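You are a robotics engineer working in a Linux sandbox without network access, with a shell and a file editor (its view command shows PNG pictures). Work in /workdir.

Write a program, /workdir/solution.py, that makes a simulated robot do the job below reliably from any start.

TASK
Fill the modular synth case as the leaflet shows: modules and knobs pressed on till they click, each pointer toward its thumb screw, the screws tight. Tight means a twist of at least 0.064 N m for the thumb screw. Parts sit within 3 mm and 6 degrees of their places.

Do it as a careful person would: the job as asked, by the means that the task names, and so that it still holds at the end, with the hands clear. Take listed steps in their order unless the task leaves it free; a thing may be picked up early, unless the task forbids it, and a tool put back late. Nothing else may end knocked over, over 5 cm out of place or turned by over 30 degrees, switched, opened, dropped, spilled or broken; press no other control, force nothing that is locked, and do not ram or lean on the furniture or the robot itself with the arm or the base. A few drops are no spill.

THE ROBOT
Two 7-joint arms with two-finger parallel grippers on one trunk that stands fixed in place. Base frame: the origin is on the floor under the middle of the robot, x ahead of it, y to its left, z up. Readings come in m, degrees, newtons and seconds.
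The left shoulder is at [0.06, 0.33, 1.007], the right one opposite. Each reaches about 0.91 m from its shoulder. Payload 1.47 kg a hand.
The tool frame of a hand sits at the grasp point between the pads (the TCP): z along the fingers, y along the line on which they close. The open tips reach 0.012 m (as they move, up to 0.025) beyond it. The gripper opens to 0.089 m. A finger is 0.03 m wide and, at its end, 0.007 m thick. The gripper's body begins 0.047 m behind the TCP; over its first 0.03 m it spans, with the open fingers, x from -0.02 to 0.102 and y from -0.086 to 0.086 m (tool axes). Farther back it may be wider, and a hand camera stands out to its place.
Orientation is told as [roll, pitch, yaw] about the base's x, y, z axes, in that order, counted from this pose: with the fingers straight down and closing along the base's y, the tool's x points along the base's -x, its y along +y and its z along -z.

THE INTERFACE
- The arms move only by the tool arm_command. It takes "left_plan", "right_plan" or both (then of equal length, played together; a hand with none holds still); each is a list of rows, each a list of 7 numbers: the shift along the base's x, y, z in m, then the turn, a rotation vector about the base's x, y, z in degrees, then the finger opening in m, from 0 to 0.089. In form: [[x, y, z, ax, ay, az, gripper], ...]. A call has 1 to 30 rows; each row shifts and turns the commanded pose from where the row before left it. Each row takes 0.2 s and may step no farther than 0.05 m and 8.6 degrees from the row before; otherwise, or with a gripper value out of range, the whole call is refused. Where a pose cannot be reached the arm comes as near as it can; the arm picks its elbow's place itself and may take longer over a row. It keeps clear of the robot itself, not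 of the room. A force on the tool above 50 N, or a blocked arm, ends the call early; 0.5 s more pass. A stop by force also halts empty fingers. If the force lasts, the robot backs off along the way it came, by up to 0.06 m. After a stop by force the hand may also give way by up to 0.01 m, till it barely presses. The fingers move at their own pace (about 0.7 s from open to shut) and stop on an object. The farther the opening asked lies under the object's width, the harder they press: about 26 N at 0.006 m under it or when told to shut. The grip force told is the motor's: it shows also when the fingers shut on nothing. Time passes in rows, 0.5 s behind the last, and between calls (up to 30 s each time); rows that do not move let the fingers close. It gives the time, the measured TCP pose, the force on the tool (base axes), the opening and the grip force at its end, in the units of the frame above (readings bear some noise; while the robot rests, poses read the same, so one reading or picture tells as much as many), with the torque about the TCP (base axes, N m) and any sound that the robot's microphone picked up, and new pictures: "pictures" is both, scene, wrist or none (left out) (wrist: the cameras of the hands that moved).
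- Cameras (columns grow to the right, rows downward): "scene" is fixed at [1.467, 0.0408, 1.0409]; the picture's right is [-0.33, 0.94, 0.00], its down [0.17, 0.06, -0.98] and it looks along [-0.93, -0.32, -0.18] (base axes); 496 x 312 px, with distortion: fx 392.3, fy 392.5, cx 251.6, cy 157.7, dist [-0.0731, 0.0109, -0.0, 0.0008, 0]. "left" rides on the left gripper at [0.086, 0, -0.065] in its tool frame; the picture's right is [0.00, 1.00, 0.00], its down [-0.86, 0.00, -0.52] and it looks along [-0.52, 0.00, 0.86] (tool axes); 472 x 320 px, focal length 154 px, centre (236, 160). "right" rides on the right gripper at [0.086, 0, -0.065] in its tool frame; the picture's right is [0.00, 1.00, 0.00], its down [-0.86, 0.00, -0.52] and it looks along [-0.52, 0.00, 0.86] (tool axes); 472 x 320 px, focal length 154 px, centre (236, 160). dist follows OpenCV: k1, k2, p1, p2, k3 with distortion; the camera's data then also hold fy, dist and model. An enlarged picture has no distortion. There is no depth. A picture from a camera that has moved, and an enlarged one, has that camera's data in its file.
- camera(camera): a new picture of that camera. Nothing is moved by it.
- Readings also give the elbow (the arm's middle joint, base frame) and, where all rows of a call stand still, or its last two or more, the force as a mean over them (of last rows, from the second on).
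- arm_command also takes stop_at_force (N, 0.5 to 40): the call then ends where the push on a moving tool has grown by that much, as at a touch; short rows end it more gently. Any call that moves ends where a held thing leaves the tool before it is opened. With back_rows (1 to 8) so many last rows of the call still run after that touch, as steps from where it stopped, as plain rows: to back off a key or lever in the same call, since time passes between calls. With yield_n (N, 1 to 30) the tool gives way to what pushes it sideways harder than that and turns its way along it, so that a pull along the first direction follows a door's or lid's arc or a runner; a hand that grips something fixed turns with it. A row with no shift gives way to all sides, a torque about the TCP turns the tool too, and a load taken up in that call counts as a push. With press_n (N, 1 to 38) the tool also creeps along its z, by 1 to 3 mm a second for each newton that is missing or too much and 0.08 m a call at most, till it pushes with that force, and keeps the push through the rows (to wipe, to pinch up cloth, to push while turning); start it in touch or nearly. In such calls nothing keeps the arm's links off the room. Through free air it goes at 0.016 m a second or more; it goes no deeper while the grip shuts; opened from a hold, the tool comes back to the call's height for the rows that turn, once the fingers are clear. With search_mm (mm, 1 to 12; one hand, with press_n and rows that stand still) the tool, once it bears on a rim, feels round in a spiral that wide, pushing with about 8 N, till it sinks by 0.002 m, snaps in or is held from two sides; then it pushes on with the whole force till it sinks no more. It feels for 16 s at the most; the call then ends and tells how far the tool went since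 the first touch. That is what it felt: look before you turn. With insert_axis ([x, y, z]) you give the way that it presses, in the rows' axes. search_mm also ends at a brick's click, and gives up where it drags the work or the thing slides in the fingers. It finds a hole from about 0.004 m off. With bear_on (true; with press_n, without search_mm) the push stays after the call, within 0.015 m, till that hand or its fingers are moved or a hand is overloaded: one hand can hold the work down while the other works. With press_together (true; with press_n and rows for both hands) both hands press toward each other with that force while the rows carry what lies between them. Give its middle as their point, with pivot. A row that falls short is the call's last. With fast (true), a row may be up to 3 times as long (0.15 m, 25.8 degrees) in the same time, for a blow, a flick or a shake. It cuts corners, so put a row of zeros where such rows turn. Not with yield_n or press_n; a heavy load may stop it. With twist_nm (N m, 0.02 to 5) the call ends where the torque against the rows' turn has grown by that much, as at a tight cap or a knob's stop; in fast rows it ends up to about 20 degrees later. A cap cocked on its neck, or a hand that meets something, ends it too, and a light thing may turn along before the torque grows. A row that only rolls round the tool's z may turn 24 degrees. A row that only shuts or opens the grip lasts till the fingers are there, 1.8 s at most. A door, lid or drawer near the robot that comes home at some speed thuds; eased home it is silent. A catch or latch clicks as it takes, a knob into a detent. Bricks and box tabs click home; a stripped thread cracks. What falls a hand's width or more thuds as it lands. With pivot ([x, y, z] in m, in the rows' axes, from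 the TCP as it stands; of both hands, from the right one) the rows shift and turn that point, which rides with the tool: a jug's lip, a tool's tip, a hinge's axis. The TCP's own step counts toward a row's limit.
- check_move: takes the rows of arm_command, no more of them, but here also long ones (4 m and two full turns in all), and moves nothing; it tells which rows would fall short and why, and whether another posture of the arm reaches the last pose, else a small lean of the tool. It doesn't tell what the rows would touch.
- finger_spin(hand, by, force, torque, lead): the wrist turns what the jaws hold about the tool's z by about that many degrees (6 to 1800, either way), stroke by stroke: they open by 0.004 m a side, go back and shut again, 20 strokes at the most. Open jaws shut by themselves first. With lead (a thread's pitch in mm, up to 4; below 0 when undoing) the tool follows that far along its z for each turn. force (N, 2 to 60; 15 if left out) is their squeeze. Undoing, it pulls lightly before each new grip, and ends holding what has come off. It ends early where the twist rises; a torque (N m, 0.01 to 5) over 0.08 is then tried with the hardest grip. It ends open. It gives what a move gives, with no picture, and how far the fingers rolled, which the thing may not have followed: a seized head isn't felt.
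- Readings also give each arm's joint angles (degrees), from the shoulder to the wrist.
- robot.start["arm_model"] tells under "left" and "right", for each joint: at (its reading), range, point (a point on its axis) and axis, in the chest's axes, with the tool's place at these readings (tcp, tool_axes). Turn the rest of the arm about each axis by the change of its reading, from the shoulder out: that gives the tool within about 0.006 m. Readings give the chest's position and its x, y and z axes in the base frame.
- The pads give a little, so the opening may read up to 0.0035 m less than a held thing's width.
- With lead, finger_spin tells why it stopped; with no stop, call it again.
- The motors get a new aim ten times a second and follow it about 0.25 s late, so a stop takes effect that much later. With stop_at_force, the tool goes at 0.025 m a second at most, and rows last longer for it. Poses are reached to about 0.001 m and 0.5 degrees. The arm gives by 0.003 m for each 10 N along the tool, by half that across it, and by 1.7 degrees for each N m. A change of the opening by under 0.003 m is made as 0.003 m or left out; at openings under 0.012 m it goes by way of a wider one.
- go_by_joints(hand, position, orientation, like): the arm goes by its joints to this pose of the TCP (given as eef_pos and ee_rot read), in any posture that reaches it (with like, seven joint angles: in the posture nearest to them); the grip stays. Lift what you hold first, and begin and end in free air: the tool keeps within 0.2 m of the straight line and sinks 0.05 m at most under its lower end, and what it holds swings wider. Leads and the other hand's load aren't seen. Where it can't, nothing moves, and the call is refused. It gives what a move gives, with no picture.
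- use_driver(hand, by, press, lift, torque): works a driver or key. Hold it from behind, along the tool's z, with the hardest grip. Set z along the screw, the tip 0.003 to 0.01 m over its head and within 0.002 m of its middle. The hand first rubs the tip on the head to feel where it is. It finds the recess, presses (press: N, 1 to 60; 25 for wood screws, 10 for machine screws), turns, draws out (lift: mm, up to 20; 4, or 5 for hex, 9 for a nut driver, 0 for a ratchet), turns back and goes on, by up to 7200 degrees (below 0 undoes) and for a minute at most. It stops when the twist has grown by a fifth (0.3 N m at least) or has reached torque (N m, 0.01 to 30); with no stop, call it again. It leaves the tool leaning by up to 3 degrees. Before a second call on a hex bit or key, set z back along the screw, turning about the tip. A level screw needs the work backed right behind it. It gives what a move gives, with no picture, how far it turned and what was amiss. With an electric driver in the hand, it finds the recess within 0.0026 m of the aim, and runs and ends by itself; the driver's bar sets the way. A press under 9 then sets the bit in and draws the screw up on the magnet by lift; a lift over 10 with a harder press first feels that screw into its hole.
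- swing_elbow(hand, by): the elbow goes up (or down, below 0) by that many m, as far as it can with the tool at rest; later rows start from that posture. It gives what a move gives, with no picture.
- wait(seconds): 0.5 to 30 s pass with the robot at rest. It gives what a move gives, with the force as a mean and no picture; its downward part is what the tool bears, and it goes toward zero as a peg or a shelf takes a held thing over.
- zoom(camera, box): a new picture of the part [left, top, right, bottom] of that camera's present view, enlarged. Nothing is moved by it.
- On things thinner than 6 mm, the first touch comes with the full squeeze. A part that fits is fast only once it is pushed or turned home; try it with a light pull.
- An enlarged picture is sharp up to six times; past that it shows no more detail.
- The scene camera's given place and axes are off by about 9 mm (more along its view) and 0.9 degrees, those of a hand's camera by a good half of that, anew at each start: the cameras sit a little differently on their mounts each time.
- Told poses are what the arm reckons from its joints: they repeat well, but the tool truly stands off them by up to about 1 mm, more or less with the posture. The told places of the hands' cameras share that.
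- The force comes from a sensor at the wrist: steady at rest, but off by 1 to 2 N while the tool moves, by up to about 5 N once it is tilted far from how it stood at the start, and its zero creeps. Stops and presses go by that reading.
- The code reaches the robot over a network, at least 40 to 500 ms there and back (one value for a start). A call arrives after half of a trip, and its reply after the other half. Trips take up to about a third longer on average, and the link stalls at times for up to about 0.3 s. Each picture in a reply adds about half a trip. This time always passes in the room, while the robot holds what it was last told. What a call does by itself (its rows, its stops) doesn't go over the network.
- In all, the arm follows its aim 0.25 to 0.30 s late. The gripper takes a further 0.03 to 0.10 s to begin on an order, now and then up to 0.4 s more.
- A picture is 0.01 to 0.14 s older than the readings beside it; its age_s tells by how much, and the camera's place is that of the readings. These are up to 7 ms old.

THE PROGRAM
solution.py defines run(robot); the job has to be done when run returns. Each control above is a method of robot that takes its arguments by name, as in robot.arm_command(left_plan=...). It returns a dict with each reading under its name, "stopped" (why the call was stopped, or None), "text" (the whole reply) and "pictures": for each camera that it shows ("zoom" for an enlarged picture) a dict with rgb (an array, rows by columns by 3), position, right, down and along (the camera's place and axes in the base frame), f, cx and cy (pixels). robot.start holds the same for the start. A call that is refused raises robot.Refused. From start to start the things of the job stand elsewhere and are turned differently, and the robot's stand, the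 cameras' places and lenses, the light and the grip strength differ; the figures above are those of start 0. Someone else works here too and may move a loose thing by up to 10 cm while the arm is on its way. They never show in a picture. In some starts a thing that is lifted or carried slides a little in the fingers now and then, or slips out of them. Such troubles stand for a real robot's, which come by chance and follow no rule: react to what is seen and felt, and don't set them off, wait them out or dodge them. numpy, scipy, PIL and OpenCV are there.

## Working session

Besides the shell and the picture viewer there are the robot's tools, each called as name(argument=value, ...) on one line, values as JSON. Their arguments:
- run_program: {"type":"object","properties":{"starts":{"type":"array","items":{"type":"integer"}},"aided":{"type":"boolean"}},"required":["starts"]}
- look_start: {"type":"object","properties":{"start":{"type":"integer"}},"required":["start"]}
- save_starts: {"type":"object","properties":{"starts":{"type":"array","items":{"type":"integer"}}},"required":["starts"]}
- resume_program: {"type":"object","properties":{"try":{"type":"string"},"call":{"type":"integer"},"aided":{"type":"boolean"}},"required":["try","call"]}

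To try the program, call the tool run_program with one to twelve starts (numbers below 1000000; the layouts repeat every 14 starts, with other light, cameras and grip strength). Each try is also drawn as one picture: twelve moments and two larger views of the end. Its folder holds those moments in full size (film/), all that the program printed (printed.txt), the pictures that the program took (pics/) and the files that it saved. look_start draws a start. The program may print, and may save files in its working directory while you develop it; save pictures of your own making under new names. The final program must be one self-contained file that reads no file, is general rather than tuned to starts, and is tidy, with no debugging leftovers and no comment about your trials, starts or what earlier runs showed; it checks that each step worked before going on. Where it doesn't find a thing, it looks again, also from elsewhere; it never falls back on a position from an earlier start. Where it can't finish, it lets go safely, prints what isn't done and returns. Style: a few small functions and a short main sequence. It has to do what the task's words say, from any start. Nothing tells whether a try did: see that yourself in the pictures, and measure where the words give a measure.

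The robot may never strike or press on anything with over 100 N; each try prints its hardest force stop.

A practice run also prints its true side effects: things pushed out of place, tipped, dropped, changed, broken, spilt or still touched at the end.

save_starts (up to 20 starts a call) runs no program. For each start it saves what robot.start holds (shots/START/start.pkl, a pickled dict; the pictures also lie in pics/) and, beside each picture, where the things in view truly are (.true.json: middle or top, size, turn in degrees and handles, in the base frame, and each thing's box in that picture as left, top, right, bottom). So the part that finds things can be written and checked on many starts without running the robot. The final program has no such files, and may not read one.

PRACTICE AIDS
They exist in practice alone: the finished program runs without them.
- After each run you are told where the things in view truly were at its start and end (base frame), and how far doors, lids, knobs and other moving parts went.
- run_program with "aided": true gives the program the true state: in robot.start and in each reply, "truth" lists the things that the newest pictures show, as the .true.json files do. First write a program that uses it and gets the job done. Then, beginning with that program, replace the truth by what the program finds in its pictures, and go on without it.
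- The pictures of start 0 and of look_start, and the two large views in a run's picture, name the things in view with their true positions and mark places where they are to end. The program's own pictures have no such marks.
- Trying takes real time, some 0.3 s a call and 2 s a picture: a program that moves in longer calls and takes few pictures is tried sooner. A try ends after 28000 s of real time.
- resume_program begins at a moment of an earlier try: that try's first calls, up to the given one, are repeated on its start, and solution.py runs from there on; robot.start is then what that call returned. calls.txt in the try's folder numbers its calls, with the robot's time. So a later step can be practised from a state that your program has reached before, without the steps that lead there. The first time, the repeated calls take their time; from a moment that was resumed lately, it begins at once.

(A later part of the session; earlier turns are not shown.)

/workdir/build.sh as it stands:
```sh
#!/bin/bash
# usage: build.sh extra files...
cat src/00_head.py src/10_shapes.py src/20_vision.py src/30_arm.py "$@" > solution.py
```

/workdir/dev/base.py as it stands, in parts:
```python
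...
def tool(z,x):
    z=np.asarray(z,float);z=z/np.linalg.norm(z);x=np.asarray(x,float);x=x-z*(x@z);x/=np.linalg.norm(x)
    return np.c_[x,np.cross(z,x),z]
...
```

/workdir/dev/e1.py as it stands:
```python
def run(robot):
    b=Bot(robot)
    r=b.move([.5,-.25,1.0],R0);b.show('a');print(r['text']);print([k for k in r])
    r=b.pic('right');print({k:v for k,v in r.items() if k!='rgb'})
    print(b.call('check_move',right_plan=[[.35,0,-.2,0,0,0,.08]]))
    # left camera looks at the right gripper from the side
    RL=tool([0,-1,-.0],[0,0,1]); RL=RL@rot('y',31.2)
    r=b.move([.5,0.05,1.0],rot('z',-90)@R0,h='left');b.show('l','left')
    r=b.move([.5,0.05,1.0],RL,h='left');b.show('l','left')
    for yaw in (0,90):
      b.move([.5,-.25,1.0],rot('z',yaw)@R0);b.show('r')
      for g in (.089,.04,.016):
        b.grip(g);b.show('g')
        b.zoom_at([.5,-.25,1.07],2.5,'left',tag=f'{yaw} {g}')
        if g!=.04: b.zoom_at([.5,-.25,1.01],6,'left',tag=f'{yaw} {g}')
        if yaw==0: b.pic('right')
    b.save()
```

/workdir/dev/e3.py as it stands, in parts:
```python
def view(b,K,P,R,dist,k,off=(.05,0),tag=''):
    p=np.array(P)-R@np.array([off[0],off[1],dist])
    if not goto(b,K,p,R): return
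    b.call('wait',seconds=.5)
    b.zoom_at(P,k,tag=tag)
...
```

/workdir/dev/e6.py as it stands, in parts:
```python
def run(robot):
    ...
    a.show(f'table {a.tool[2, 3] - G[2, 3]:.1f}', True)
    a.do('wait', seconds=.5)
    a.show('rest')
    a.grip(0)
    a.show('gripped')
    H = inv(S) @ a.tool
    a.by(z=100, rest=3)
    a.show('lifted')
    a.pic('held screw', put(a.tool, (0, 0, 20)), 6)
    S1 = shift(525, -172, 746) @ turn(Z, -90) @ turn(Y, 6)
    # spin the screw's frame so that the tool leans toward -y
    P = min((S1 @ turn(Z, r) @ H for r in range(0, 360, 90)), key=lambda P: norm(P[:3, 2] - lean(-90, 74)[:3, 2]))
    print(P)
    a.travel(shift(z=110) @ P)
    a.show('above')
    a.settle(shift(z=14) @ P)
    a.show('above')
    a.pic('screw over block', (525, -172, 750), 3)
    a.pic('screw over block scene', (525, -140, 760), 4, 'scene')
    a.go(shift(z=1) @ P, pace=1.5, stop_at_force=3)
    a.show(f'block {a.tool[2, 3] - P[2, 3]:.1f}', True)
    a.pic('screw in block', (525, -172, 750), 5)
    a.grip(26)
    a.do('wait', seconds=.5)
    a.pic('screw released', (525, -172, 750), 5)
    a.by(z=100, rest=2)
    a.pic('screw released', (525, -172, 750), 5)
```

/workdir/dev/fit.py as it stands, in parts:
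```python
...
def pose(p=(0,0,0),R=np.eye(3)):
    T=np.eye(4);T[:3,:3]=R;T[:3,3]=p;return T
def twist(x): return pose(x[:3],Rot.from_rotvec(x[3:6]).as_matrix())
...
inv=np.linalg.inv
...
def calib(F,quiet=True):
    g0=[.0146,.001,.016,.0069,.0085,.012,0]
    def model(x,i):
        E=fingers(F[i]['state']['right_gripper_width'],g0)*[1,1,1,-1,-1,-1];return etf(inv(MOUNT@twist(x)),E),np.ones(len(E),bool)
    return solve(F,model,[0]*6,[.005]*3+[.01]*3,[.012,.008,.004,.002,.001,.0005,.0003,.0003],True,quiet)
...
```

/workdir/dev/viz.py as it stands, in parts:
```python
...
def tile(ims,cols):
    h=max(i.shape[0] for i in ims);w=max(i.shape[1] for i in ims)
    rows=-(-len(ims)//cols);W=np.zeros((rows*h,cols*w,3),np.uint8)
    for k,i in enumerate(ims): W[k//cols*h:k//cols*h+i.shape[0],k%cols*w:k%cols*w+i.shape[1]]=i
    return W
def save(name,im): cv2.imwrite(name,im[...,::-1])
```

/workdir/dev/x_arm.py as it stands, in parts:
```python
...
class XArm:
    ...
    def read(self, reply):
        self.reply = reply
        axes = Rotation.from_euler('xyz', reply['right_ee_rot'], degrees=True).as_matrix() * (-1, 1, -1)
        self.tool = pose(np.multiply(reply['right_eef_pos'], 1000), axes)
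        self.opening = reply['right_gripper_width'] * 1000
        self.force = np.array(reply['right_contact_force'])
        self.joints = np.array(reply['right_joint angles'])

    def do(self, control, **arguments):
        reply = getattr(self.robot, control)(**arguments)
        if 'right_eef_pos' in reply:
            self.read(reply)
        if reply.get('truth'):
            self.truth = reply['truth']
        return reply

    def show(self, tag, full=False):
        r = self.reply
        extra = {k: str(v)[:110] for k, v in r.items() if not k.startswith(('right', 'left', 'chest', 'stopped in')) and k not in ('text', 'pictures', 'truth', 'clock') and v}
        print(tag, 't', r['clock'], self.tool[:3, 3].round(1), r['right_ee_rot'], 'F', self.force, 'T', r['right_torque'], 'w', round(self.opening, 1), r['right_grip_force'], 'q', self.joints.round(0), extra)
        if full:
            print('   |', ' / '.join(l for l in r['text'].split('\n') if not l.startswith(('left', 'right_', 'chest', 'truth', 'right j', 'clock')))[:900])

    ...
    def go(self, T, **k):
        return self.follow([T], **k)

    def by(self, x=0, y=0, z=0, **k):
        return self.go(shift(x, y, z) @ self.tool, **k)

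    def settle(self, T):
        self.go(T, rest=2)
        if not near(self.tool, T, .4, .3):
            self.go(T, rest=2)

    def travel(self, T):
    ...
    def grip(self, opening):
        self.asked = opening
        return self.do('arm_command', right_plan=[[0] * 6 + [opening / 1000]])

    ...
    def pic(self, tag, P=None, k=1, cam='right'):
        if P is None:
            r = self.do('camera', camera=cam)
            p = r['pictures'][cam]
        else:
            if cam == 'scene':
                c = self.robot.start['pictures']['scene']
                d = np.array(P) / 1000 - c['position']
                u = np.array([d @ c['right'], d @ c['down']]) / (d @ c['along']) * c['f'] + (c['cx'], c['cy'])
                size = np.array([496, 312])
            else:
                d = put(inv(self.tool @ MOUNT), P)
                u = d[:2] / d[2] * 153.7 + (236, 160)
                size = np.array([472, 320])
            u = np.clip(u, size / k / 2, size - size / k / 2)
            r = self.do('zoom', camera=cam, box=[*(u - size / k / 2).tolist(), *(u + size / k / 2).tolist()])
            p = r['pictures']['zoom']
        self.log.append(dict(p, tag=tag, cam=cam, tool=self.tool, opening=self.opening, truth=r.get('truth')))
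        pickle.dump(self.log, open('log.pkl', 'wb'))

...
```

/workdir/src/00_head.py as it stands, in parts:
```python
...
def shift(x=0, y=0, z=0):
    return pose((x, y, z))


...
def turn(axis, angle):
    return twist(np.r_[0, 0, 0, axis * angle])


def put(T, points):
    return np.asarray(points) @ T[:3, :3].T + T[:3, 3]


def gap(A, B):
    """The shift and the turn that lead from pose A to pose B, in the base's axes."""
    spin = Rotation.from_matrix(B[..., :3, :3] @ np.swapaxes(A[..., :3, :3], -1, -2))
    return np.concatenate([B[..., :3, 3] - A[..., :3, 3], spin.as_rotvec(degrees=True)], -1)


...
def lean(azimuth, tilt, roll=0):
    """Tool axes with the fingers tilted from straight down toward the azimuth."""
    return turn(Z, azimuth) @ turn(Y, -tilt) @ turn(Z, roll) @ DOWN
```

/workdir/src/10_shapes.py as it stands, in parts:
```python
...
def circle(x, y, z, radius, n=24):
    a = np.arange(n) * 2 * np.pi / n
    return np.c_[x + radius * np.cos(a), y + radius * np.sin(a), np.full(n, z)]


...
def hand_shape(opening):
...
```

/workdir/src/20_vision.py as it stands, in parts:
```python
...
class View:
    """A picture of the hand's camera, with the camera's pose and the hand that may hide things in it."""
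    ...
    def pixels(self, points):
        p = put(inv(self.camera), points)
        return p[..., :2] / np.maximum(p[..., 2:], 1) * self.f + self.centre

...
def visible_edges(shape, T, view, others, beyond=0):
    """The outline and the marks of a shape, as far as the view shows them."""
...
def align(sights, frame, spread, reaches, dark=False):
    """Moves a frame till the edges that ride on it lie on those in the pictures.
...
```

View /workdir/pics/a.png

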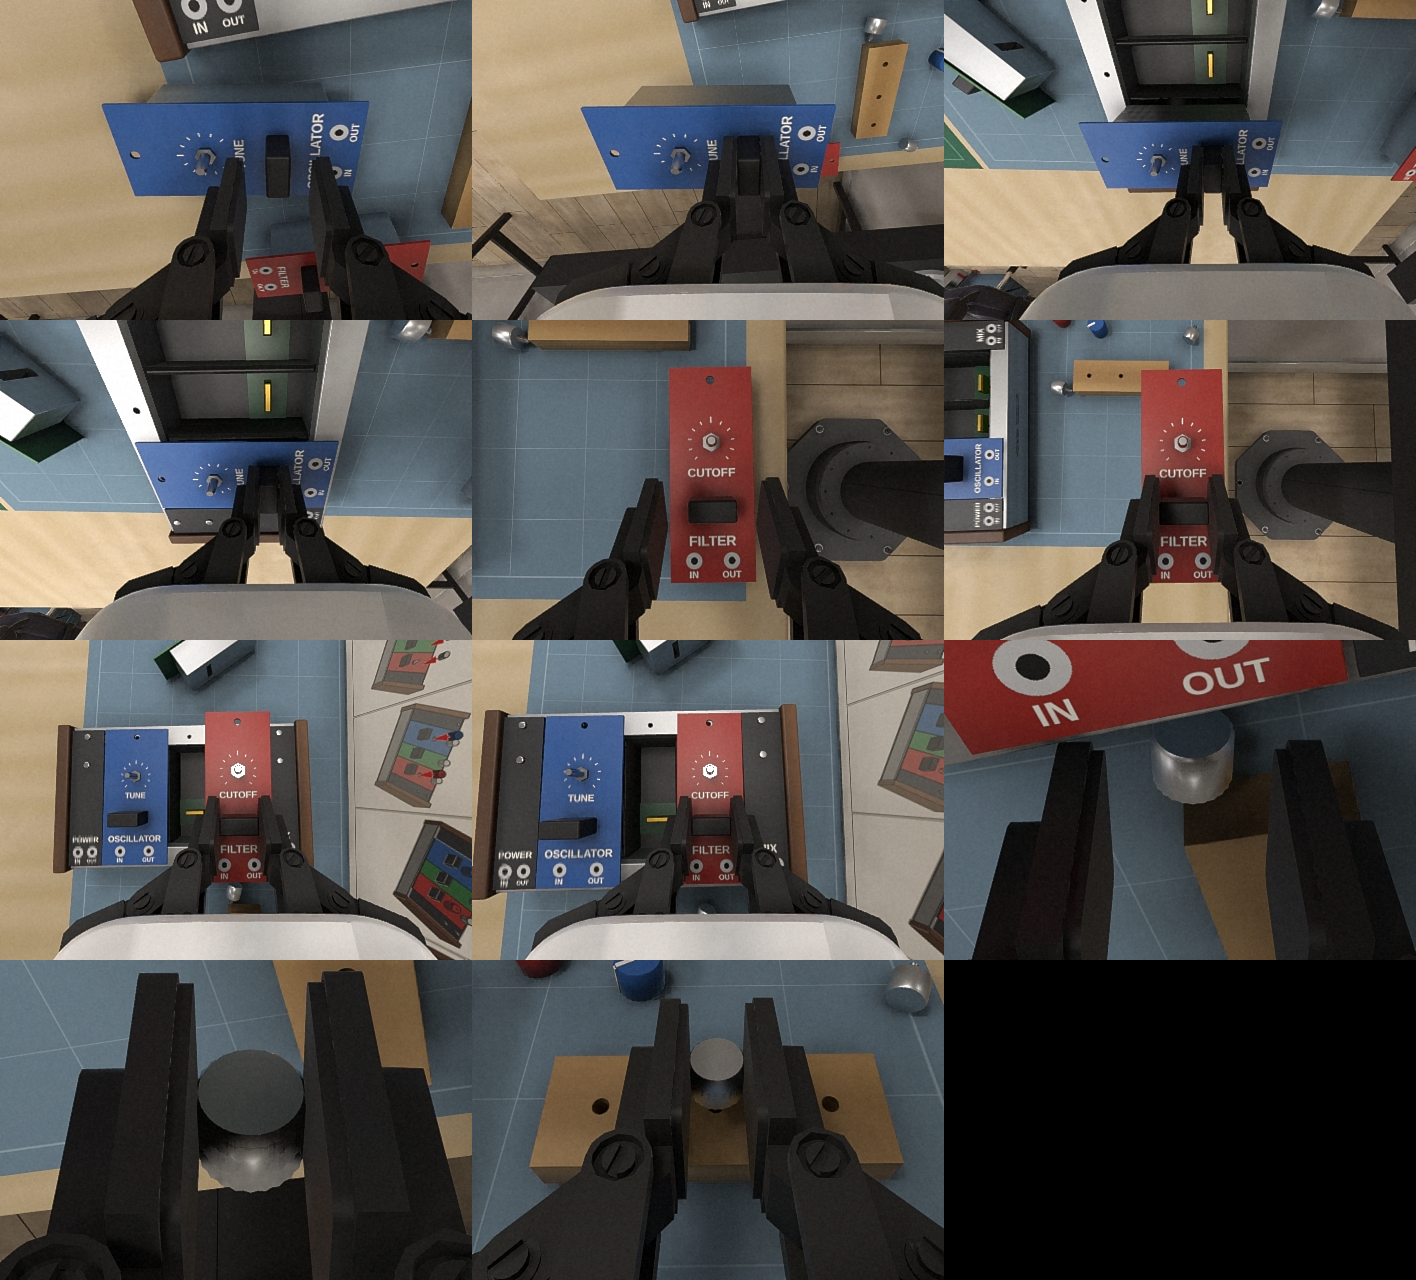

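```bash
cd /workdir; sed -i "s/c = self.robot.start\['pictures'\]\['scene'\]/c = pickle.load(open('\/workdir\/shots\/4\/start.pkl', 'rb'))['pictures']['scene']/" dev/x_arm.py
cat > dev/e7.py <<'EOF'


def run(robot):
    a = XArm(robot)
    a.asked = 0
    C = shift(701, -111, 730) @ turn(Z, -88)
    P = shift(z=-13.7) @ a.tool
    a.pic('screw over block scene', (525, -140, 760), 4, 'scene')
    a.go(shift(z=1) @ P, pace=1.5, stop_at_force=3)
    a.show(f'block {a.tool[2, 3] - P[2, 3]:.1f}', True)
    a.pic('screw in block', (525, -172, 750), 5)
    a.grip(24)
    a.do('wait', seconds=.5)
    a.pic('screw released', (525, -172, 750), 5)
    a.by(z=100, rest=2)
    a.pic('screw released', (525, -172, 750), 5)
    G = shift(525, -172, 746 + 2 + 25.3) @ lean(0, 0)
    a.grip(26)
    a.travel(shift(z=100) @ G)
    a.settle(shift(z=25) @ G)
    a.pic('standing', (525, -172, 752), 6)
    a.settle(G)
    a.grip(0)
    a.show('gripped')
    a.by(z=60, rest=2)
    a.pic('held screw', put(a.tool, (0, 0, 20)), 6)
    P = shift(*put(C, (50.8, 56, 40 + 2 + 25.3))) @ lean(0, 0)
    a.linkage.low[3] = 25
    r = a.do('check_move', right_plan=[[*((P[:3, 3] - a.tool[:3, 3] + (0, 0, 20)) / 1000).tolist(), 0, 0, 0, 0], [0, 0, -.02, 0, 0, 0, 0]])
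    print(r['text'])
    a.go(shift(z=50) @ a.tool)
    a.go(shift(z=40) @ P, pace=20)
    a.show('above')
    a.settle(shift(z=12) @ P)
    a.show('above')
    a.pic('over hole', put(C, (50.8, 56, 40)), 6)
    a.go(P, pace=1.5, stop_at_force=3)
    a.show(f'touch {a.tool[:3, 3] - P[:3, 3]}', True)
    a.pic('at hole', put(C, (50.8, 56, 40)), 6)
    for i in range(3):
        a.do('finger_spin', hand='right', by=1800, lead=.7, torque=.09)
        a.show(f'spin {a.tool[:3, 3] - P[:3, 3]}', True)
        a.pic('spun', put(C, (50.8, 56, 40)), 6)
        print([t for t in a.truth if 'screw' in t['name']][:3])
        if a.reply['stopped']:
            break
EOF
./build.sh dev/x_arm.py dev/e7.py
```

```text
(no output)
```

resume_program(try="009_start4", call=129, aided=true)

```text
start 4: the program ran to its end; ended at 461 s after 32 calls; force stops 0; side effects: none; picture: runs/010_start4/film.png
truly, at the start (base frame, m): modular synth case middle [0.701, -0.111, 0.752], turned -88.0 degrees; oscillator module middle [0.571, -0.017, 0.756], turned -7.0 degrees; noise module middle [0.87, -0.128, 0.75], turned -143.0 degrees; filter module middle [0.455, -0.067, 0.756], turned -179.0 degrees; thumb screw middle [0.416, -0.309, 0.738], turned 3.0 degrees; thumb screw middle [0.444, -0.227, 0.738], turned 63.0 degrees; thumb screw middle [0.594, -0.159, 0.738], turned -13.0 degrees; blue knob middle [0.555, -0.234, 0.738], turned -62.0 degrees; red knob middle [0.601, -0.246, 0.738], turned -94.0 degrees; screw block middle [0.525, -0.172, 0.738], turned 180.0 degrees; modular synth leaflet middle [0.69, -0.384, 0.863], turned 180.0 degrees
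truly, at the end (base frame, m): modular synth case middle [0.701, -0.111, 0.752], turned -88.0 degrees; oscillator module middle [0.699, -0.065, 0.764], turned -88.0 degrees; noise module middle [0.87, -0.128, 0.75], turned -143.0 degrees; filter module middle [0.459, -0.034, 0.756], turned -177.0 degrees; thumb screw middle [0.416, -0.309, 0.738], turned 3.0 degrees; thumb screw middle [0.444, -0.227, 0.738], turned 63.0 degrees; thumb screw middle [0.757, -0.158, 0.776], turned 29.0 degrees; blue knob middle [0.555, -0.234, 0.738], turned -62.0 degrees; red knob middle [0.601, -0.246, 0.738], turned -94.0 degrees; modular synth leaflet middle [0.69, -0.384, 0.863], turned 180.0 degrees; screw block middle [0.525, -0.171, 0.738], turned 180.0 degrees; scrap tray middle [1.025, -0.175, 0.742], turned 180.0 degrees; thumb nut middle [1.118, -0.049, 0.842], turned 180.0 degrees; valve middle [1.17, -0.049, 0.791], turned 180.0 degrees
 759.4 -159.4  837.1] [0.0, 0.0, 180.0] F [ 0.2  0.  -0.5] T [0.0, 0.02, 0.01] w 21.9 28.0 q [ 11.  71.  12.  27. -12.  82.  16.] {}
above t 257.6 [ 759.1 -159.9  809.1] [0.0, 0.0, 179.9] F [ 0.  -0.2 -0.3] T [0.04, 0.0, 0.01] w 21.9 28.5 q [ 10.  70.  12.  34. -12.  77.  17.] {}
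touch [ 0.06  0.01 -0.4 ] t 260.5 [ 758.8 -159.8  796.9] [0.0, 0.0, 179.9] F [ 0.3 -0.2  0. ] T [0.04, 0.03, 0.01] w 21.9 27.8 q [ 10.  70.  12.  36. -12.  75.  17.] {}
   | 
spin [-0.24  1.91 -2.4 ] t 322.1 [ 758.5 -157.9  794.9] [0.5, -0.3, 39.6] F [ 0.2  0.  -0.3] T [0.01, 0.02, 0.02] w 33.7 0.1 q [ 18.  70. -14.  36.  14.  75. 150.] {'fingers rolled': '1040.0', 'strokes': '7'}
   | fingers rolled: 1040.0 / strokes: 7
[{'name': 'thumb screw', 'centre': [0.416, -0.309, 0.738], 'size': [0.016, 0.016, 0.021], 'yaw': 3.0, 'tilt': 90, 'foot_top_z': [0.73, 0.746]}, {'name': 'thumb screw', 'centre': [0.444, -0.227, 0.738], 'size': [0.016, 0.016, 0.021], 'yaw': 63.0, 'tilt': 90, 'foot_top_z': [0.73, 0.746]}, {'name': 'thumb screw', 'centre': [0.757, -0.158, 0.776], 'size': [0.016, 0.016, 0.021], 'yaw': 50.0, 'tilt': 90, 'foot_top_z': [0.767, 0.785]}]
spin [-0.14  2.11 -2.9 ] t 391.6 [ 758.6 -157.7  794.4] [0.2, 0.0, 28.9] F [0.4 0.  0.1] T [0.01, 0.03, 0.02] w 32.8 0.1 q [ 19.  71. -18.  35.  17.  75. 160.] {'fingers rolled': '1090.0', 'strokes': '7'}
   | fingers rolled: 1090.0 / strokes: 7
[{'name': 'thumb screw', 'centre': [0.416, -0.309, 0.738], 'size': [0.016, 0.016, 0.021], 'yaw': 3.0, 'tilt': 90, 'foot_top_z': [0.73, 0.746]}, {'name': 'thumb screw', 'centre': [0.444, -0.227, 0.738], 'size': [0.016, 0.016, 0.021], 'yaw': 63.0, 'tilt': 90, 'foot_top_z': [0.73, 0.746]}, {'name': 'thumb screw', 'centre': [0.757, -0.158, 0.776], 'size': [0.016, 0.016, 0.021], 'yaw': 29.0, 'tilt': 90, 'foot_top_z': [0.767, 0.785]}]
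spin [-0.54  2.01 -2.2 ] t 460.0 [ 758.2 -157.8  795.1] [0.8, -0.2, 28.7] F [ 0.2 -0.2  0. ] T [0.02, 0.02, 0.0] w 32.0 0.1 q [ 19.  70. -17.  36.  18.  75. 160.] {'fingers rolled': '1080.0', 'strokes': '7'}
   | fingers rolled: 1080.0 / strokes: 7
[{'name': 'thumb screw', 'centre': [0.416, -0.309, 0.738], 'size': [0.016, 0.016, 0.021], 'yaw': 3.0, 'tilt': 90, 'foot_top_z': [0.73, 0.746]}, {'name': 'thumb screw', 'centre': [0.444, -0.227, 0.738], 'size': [0.016, 0.016, 0.021], 'yaw': 63.0, 'tilt': 90, 'foot_top_z': [0.73, 0.746]}, {'name': 'thumb screw', 'centre': [0.757, -0.158, 0.776], 'size': [0.016, 0.016, 0.021], 'yaw': 29.0, 'tilt': 90, 'foot_top_z': [0.767, 0.785]}]
```

```bash
cd /workdir; cat runs/010_start4/printed.txt | grep -v '^   | $' | cut -c1-800;  python - <<'EOF'
import pickle,sys
sys.path.insert(0,'dev')
from viz import *
L=pickle.load(open('runs/010_start4/log.pkl','rb'))
print([(l['tag'],l['rgb'].shape) for l in L])
save('pics/a.png',tile([cv2.resize(l['rgb'],(472,320)) for l in L if l['tag'] not in ('done',)][:12],3))
EOF
```

```text
block 5.9 t 227.6 [ 525.1 -141.8  772.7] [-2.1, 73.9, 88.4] F [ 1.4 -3.3 -0.2] T [-0.01, 0.05, -0.16] w 15.6 27.4 q [ 46.  64.  -3.  70. -44. 105. 147.] {'stopped': 'stopped in row 9 (right hand): the force on the tool changed by as much as was asked; the commanded pose now l'}
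   | stopped in row 9 (right hand): the force on the tool changed by as much as was asked; the commanded pose now lies on the row's line, as far along as the tool got
gripped t 247.8 [ 525.  -172.4  773.9] [0.0, 0.1, -179.6] F [ 0.4  0.  -0.1] T [0.01, 0.04, 0.01] w 21.9 27.9 q [  1.  23.  17. 124. -12.  35.  27.] {}
every row is in reach
above t 254.8 [ 759.4 -159.4  837.1] [0.0, 0.0, 180.0] F [ 0.2  0.  -0.5] T [0.0, 0.02, 0.01] w 21.9 28.0 q [ 11.  71.  12.  27. -12.  82.  16.] {}
above t 257.6 [ 759.1 -159.9  809.1] [0.0, 0.0, 179.9] F [ 0.  -0.2 -0.3] T [0.04, 0.0, 0.01] w 21.9 28.5 q [ 10.  70.  12.  34. -12.  77.  17.] {}
touch [ 0.06  0.01 -0.4 ] t 260.5 [ 758.8 -159.8  796.9] [0.0, 0.0, 179.9] F [ 0.3 -0.2  0. ] T [0.04, 0.03, 0.01] w 21.9 27.8 q [ 10.  70.  12.  36. -12.  75.  17.] {}
spin [-0.24  1.91 -2.4 ] t 322.1 [ 758.5 -157.9  794.9] [0.5, -0.3, 39.6] F [ 0.2  0.  -0.3] T [0.01, 0.02, 0.02] w 33.7 0.1 q [ 18.  70. -14.  36.  14.  75. 150.] {'fingers rolled': '1040.0', 'strokes': '7'}
   | fingers rolled: 1040.0 / strokes: 7
[{'name': 'thumb screw', 'centre': [0.416, -0.309, 0.738], 'size': [0.016, 0.016, 0.021], 'yaw': 3.0, 'tilt': 90, 'foot_top_z': [0.73, 0.746]}, {'name': 'thumb screw', 'centre': [0.444, -0.227, 0.738], 'size': [0.016, 0.016, 0.021], 'yaw': 63.0, 'tilt': 90, 'foot_top_z': [0.73, 0.746]}, {'name': 'thumb screw', 'centre': [0.757, -0.158, 0.776], 'size': [0.016, 0.016, 0.021], 'yaw': 50.0, 'tilt': 90, 'foot_top_z': [0.767, 0.785]}]
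spin [-0.14  2.11 -2.9 ] t 391.6 [ 758.6 -157.7  794.4] [0.2, 0.0, 28.9] F [0.4 0.  0.1] T [0.01, 0.03, 0.02] w 32.8 0.1 q [ 19.  71. -18.  35.  17.  75. 160.] {'fingers rolled': '1090.0', 'strokes': '7'}
   | fingers rolled: 1090.0 / strokes: 7
[{'name': 'thumb screw', 'centre': [0.416, -0.309, 0.738], 'size': [0.016, 0.016, 0.021], 'yaw': 3.0, 'tilt': 90, 'foot_top_z': [0.73, 0.746]}, {'name': 'thumb screw', 'centre': [0.444, -0.227, 0.738], 'size': [0.016, 0.016, 0.021], 'yaw': 63.0, 'tilt': 90, 'foot_top_z': [0.73, 0.746]}, {'name': 'thumb screw', 'centre': [0.757, -0.158, 0.776], 'size': [0.016, 0.016, 0.021], 'yaw': 29.0, 'tilt': 90, 'foot_top_z': [0.767, 0.785]}]
spin [-0.54  2.01 -2.2 ] t 460.0 [ 758.2 -157.8  795.1] [0.8, -0.2, 28.7] F [ 0.2 -0.2  0. ] T [0.02, 0.02, 0.0] w 32.0 0.1 q [ 19.  70. -17.  36.  18.  75. 160.] {'fingers rolled': '1080.0', 'strokes': '7'}
   | fingers rolled: 1080.0 / strokes: 7
[{'name': 'thumb screw', 'centre': [0.416, -0.309, 0.738], 'size': [0.016, 0.016, 0.021], 'yaw': 3.0, 'tilt': 90, 'foot_top_z': [0.73, 0.746]}, {'name': 'thumb screw', 'centre': [0.444, -0.227, 0.738], 'size': [0.016, 0.016, 0.021], 'yaw': 63.0, 'tilt': 90, 'foot_top_z': [0.73, 0.746]}, {'name': 'thumb screw', 'centre': [0.757, -0.158, 0.776], 'size': [0.016, 0.016, 0.021], 'yaw': 29.0, 'tilt': 90, 'foot_top_z': [0.767, 0.785]}]
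[('screw over block scene', (312, 496, 3)), ('screw in block', (320, 472, 3)), ('screw released', (320, 472, 3)), ('screw released', (320, 472, 3)), ('standing', (320, 472, 3)), ('held screw', (320, 472, 3)), ('over hole', (320, 472, 3)), ('at hole', (320, 472, 3)), ('spun', (320, 472, 3)), ('spun', (320, 472, 3)), ('spun', (320, 472, 3))]
```

View /workdir/pics/a.png

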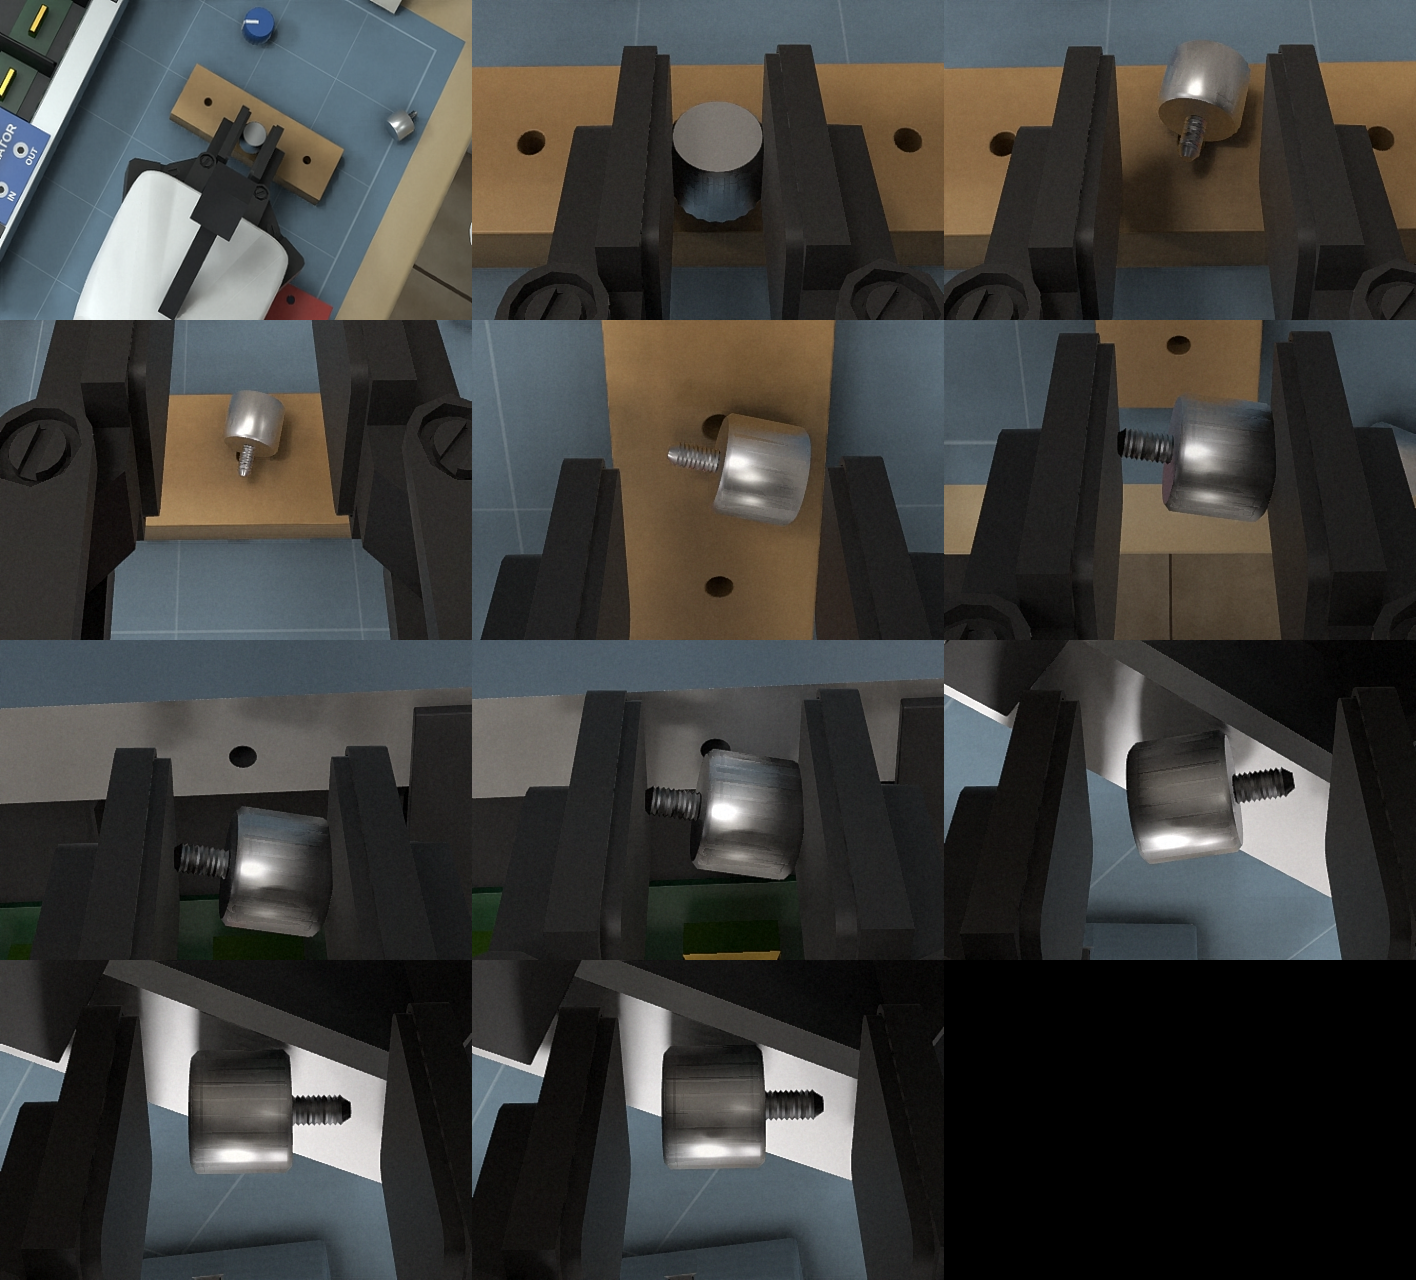

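```bash
cd /workdir; paste runs/009_start4/calls.txt runs/010_start4/calls.txt | sed -n '1,6p;78,132p'
```

```text
1 3.1 s arm_command	1 3.1 s arm_command
2 4.1 s arm_command	2 4.1 s arm_command
3 10.9 s arm_command	3 10.9 s arm_command
4 13.2 s arm_command	4 13.2 s arm_command
5 14.2 s arm_command	5 14.2 s arm_command
6 15.5 s wait	6 15.5 s wait
78 124.4 s zoom	78 124.4 s zoom
79 126.2 s arm_command	79 126.2 s arm_command
80 127.8 s arm_command	80 127.8 s arm_command
81 129.4 s arm_command	81 129.4 s arm_command
82 130.8 s arm_command	82 130.8 s arm_command
83 132.1 s arm_command	83 132.1 s arm_command
84 133.7 s arm_command	84 133.7 s arm_command
85 135.1 s arm_command	85 135.1 s arm_command
86 136.3 s arm_command	86 136.3 s arm_command
87 138.7 s arm_command	87 138.7 s arm_command
88 140.3 s arm_command	88 140.3 s arm_command
89 141.8 s arm_command	89 141.8 s arm_command
90 142.1 s zoom	90 142.1 s zoom
91 143.7 s arm_command	91 143.7 s arm_command
92 145.1 s arm_command	92 145.1 s arm_command
93 146.3 s arm_command	93 146.3 s arm_command
94 148.3 s arm_command	94 147.7 s arm_command
95 148.6 s zoom	95 148.0 s zoom
96 153.4 s arm_command	96 152.8 s arm_command
97 154.8 s arm_command	97 154.2 s arm_command
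98 156.2 s arm_command	98 155.6 s arm_command
99 156.5 s zoom	99 155.9 s zoom
100 158.1 s arm_command	100 157.5 s arm_command
101 159.5 s arm_command	101 158.9 s arm_command
102 166.2 s arm_command	102 179.8 s arm_command
103 167.5 s wait	103 181.0 s wait
104 170.1 s arm_command	104 183.7 s arm_command
105 171.4 s wait	105 185.0 s wait
106 171.7 s zoom	106 185.2 s zoom
107 173.4 s arm_command	107 187.0 s arm_command
108 175.1 s arm_command	108 188.6 s arm_command
109 176.7 s arm_command	109 190.2 s arm_command
110 178.3 s arm_command	110 191.9 s arm_command
111 179.9 s arm_command	111 193.5 s arm_command
112 181.9 s arm_command	112 195.7 s arm_command
113 183.6 s arm_command	113 197.3 s arm_command
114 183.9 s zoom	114 197.6 s zoom
115 185.2 s arm_command	115 199.2 s arm_command
116 188.5 s arm_command	116 202.6 s arm_command
117 190.1 s arm_command	117 204.3 s arm_command
118 191.6 s arm_command	118 205.7 s arm_command
119 191.9 s zoom	119 206.0 s zoom
120 193.4 s arm_command	120 208.1 s arm_command
121 194.9 s arm_command	121 210.4 s arm_command
122 196.8 s arm_command	122 211.7 s arm_command
123 198.1 s wait	123 213.1 s wait
124 199.3 s arm_command	124 214.3 s arm_command
125 201.3 s arm_command	125 216.3 s arm_command
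126 201.6 s zoom	126 216.6 s zoom
127 206.4 s arm_command	127 221.3 s arm_command
128 208.2 s arm_command	128 223.2 s arm_command
129 209.6 s arm_command	129 224.6 s arm_command
130 209.9 s zoom	130 224.9 s zoom
	131 227.6 s arm_command
	132 227.9 s zoom
```

View /workdir/runs/010_start4/film.png

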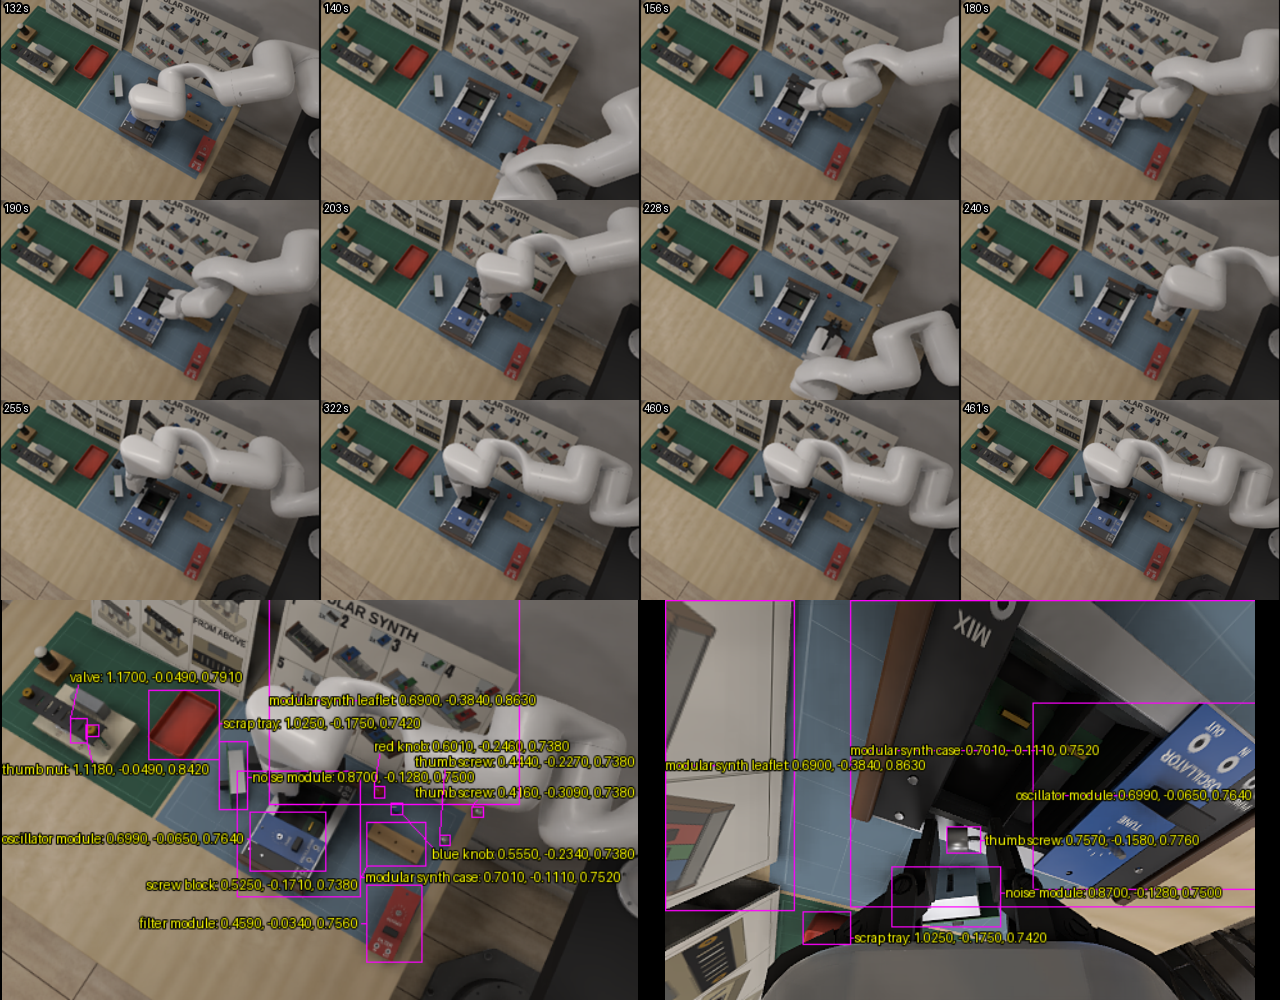

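```bash
cd /workdir; cat > dev/lib.py <<'EOF'
import sys, glob, pickle, time, json
sys.path.insert(0, '/workdir/dev')
for f in sorted(glob.glob('/workdir/src/*.py')):
    exec(compile(open(f).read(), f, 'exec'))
from viz import tile, save
np.set_printoptions(precision=2, suppress=True, linewidth=200)
MOUNT0 = pose((86, 0, -65), Rotation.from_matrix(np.transpose([Y, (-.8556, 0, -.5176), (-.5176, 0, .8556)])).as_matrix())
def overlay(view, sets, k=2, gamma=1.):
    im = cv2.resize(np.clip(255 * (view.rgb / 255) ** gamma, 0, 255).astype(np.uint8), None, fx=k, fy=k, interpolation=cv2.INTER_CUBIC)
    for P, c in zip(sets, [(255, 0, 255), (0, 255, 0), (255, 255, 0), (0, 255, 255)] * 9):
        for u, v in (view.pixels(P) + .5) * k - .5:
            if abs(u) < 5000 and abs(v) < 5000:
                cv2.circle(im, (int(u * 8), int(v * 8)), 7, c, -1, cv2.LINE_AA, 3)
    return im
EOF
cat > dev/t_cal.py <<'EOF'
from lib import *
import fit as old
ims=[]
for run in ('007_start4','008_start4'):
    L=[l for l in pickle.load(open(f'runs/{run}/log.pkl','rb')) if l['tag']=='fing']
    xo=old.calib([dict(l,state={'right_gripper_width':l['opening']/1000}) for l in L])
    Mo=MOUNT0@twist(np.r_[xo[:3]*1000,np.degrees(xo[3:])])
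    views=[View(l,np.eye(4),hand_shape(l['opening'])) for l in L]
    local=inv(MOUNT0)
    t=time.time()
    F,share=align(lambda F:[(v,local,visible_edges(v.hand,F@local,v,[],3)) for v in views],np.eye(4),[5]*3+[.6]*3,(12,8,4,2,1,.5,.3,.3),True)
    M=inv(F@local);print(share,gap(MOUNT0,M),gap(MOUNT0,Mo),time.time()-t)
for v in views:
    ims.append(overlay(v,[put(inv(Mo),visible_edges(v.hand,inv(Mo),v,[])[:,0])],1.5,.6))
L=pickle.load(open(f'runs/009_start4/log.pkl','rb'))
l=L[-2];v=View(l,np.eye(4),hand_shape(l['opening']))
ims.append(overlay(v,[put(inv(Mo),visible_edges(v.hand,inv(Mo),v,[])[:,0])],1.5,.6))
save('pics/a.png',tile(ims,2))
EOF
python dev/t_cal.py; python -c "
import pickle;print(pickle.load(open('shots/4/start.pkl','rb'))['arm_model']['right']['range'])"
```

```text
0.7178542 [ 1.01 -1.52 -6.21 -0.14 -0.61  0.47] [ 0.94 -1.55 -6.31 -0.15 -0.53  0.47] 0.047446250915527344
0.60036814 [-0.55 -1.45 -7.35 -0.09  0.21  0.48] [ 0.89 -1.58 -6.33 -0.15 -0.5   0.46] 0.044397592544555664
[[-175.0, 175.0], [-116.0, 118.0], [-175.0, 175.0], [-3.0, 181.0], [-175.0, 175.0], [-95.0, 178.0], [-175.0, 175.0]]
```

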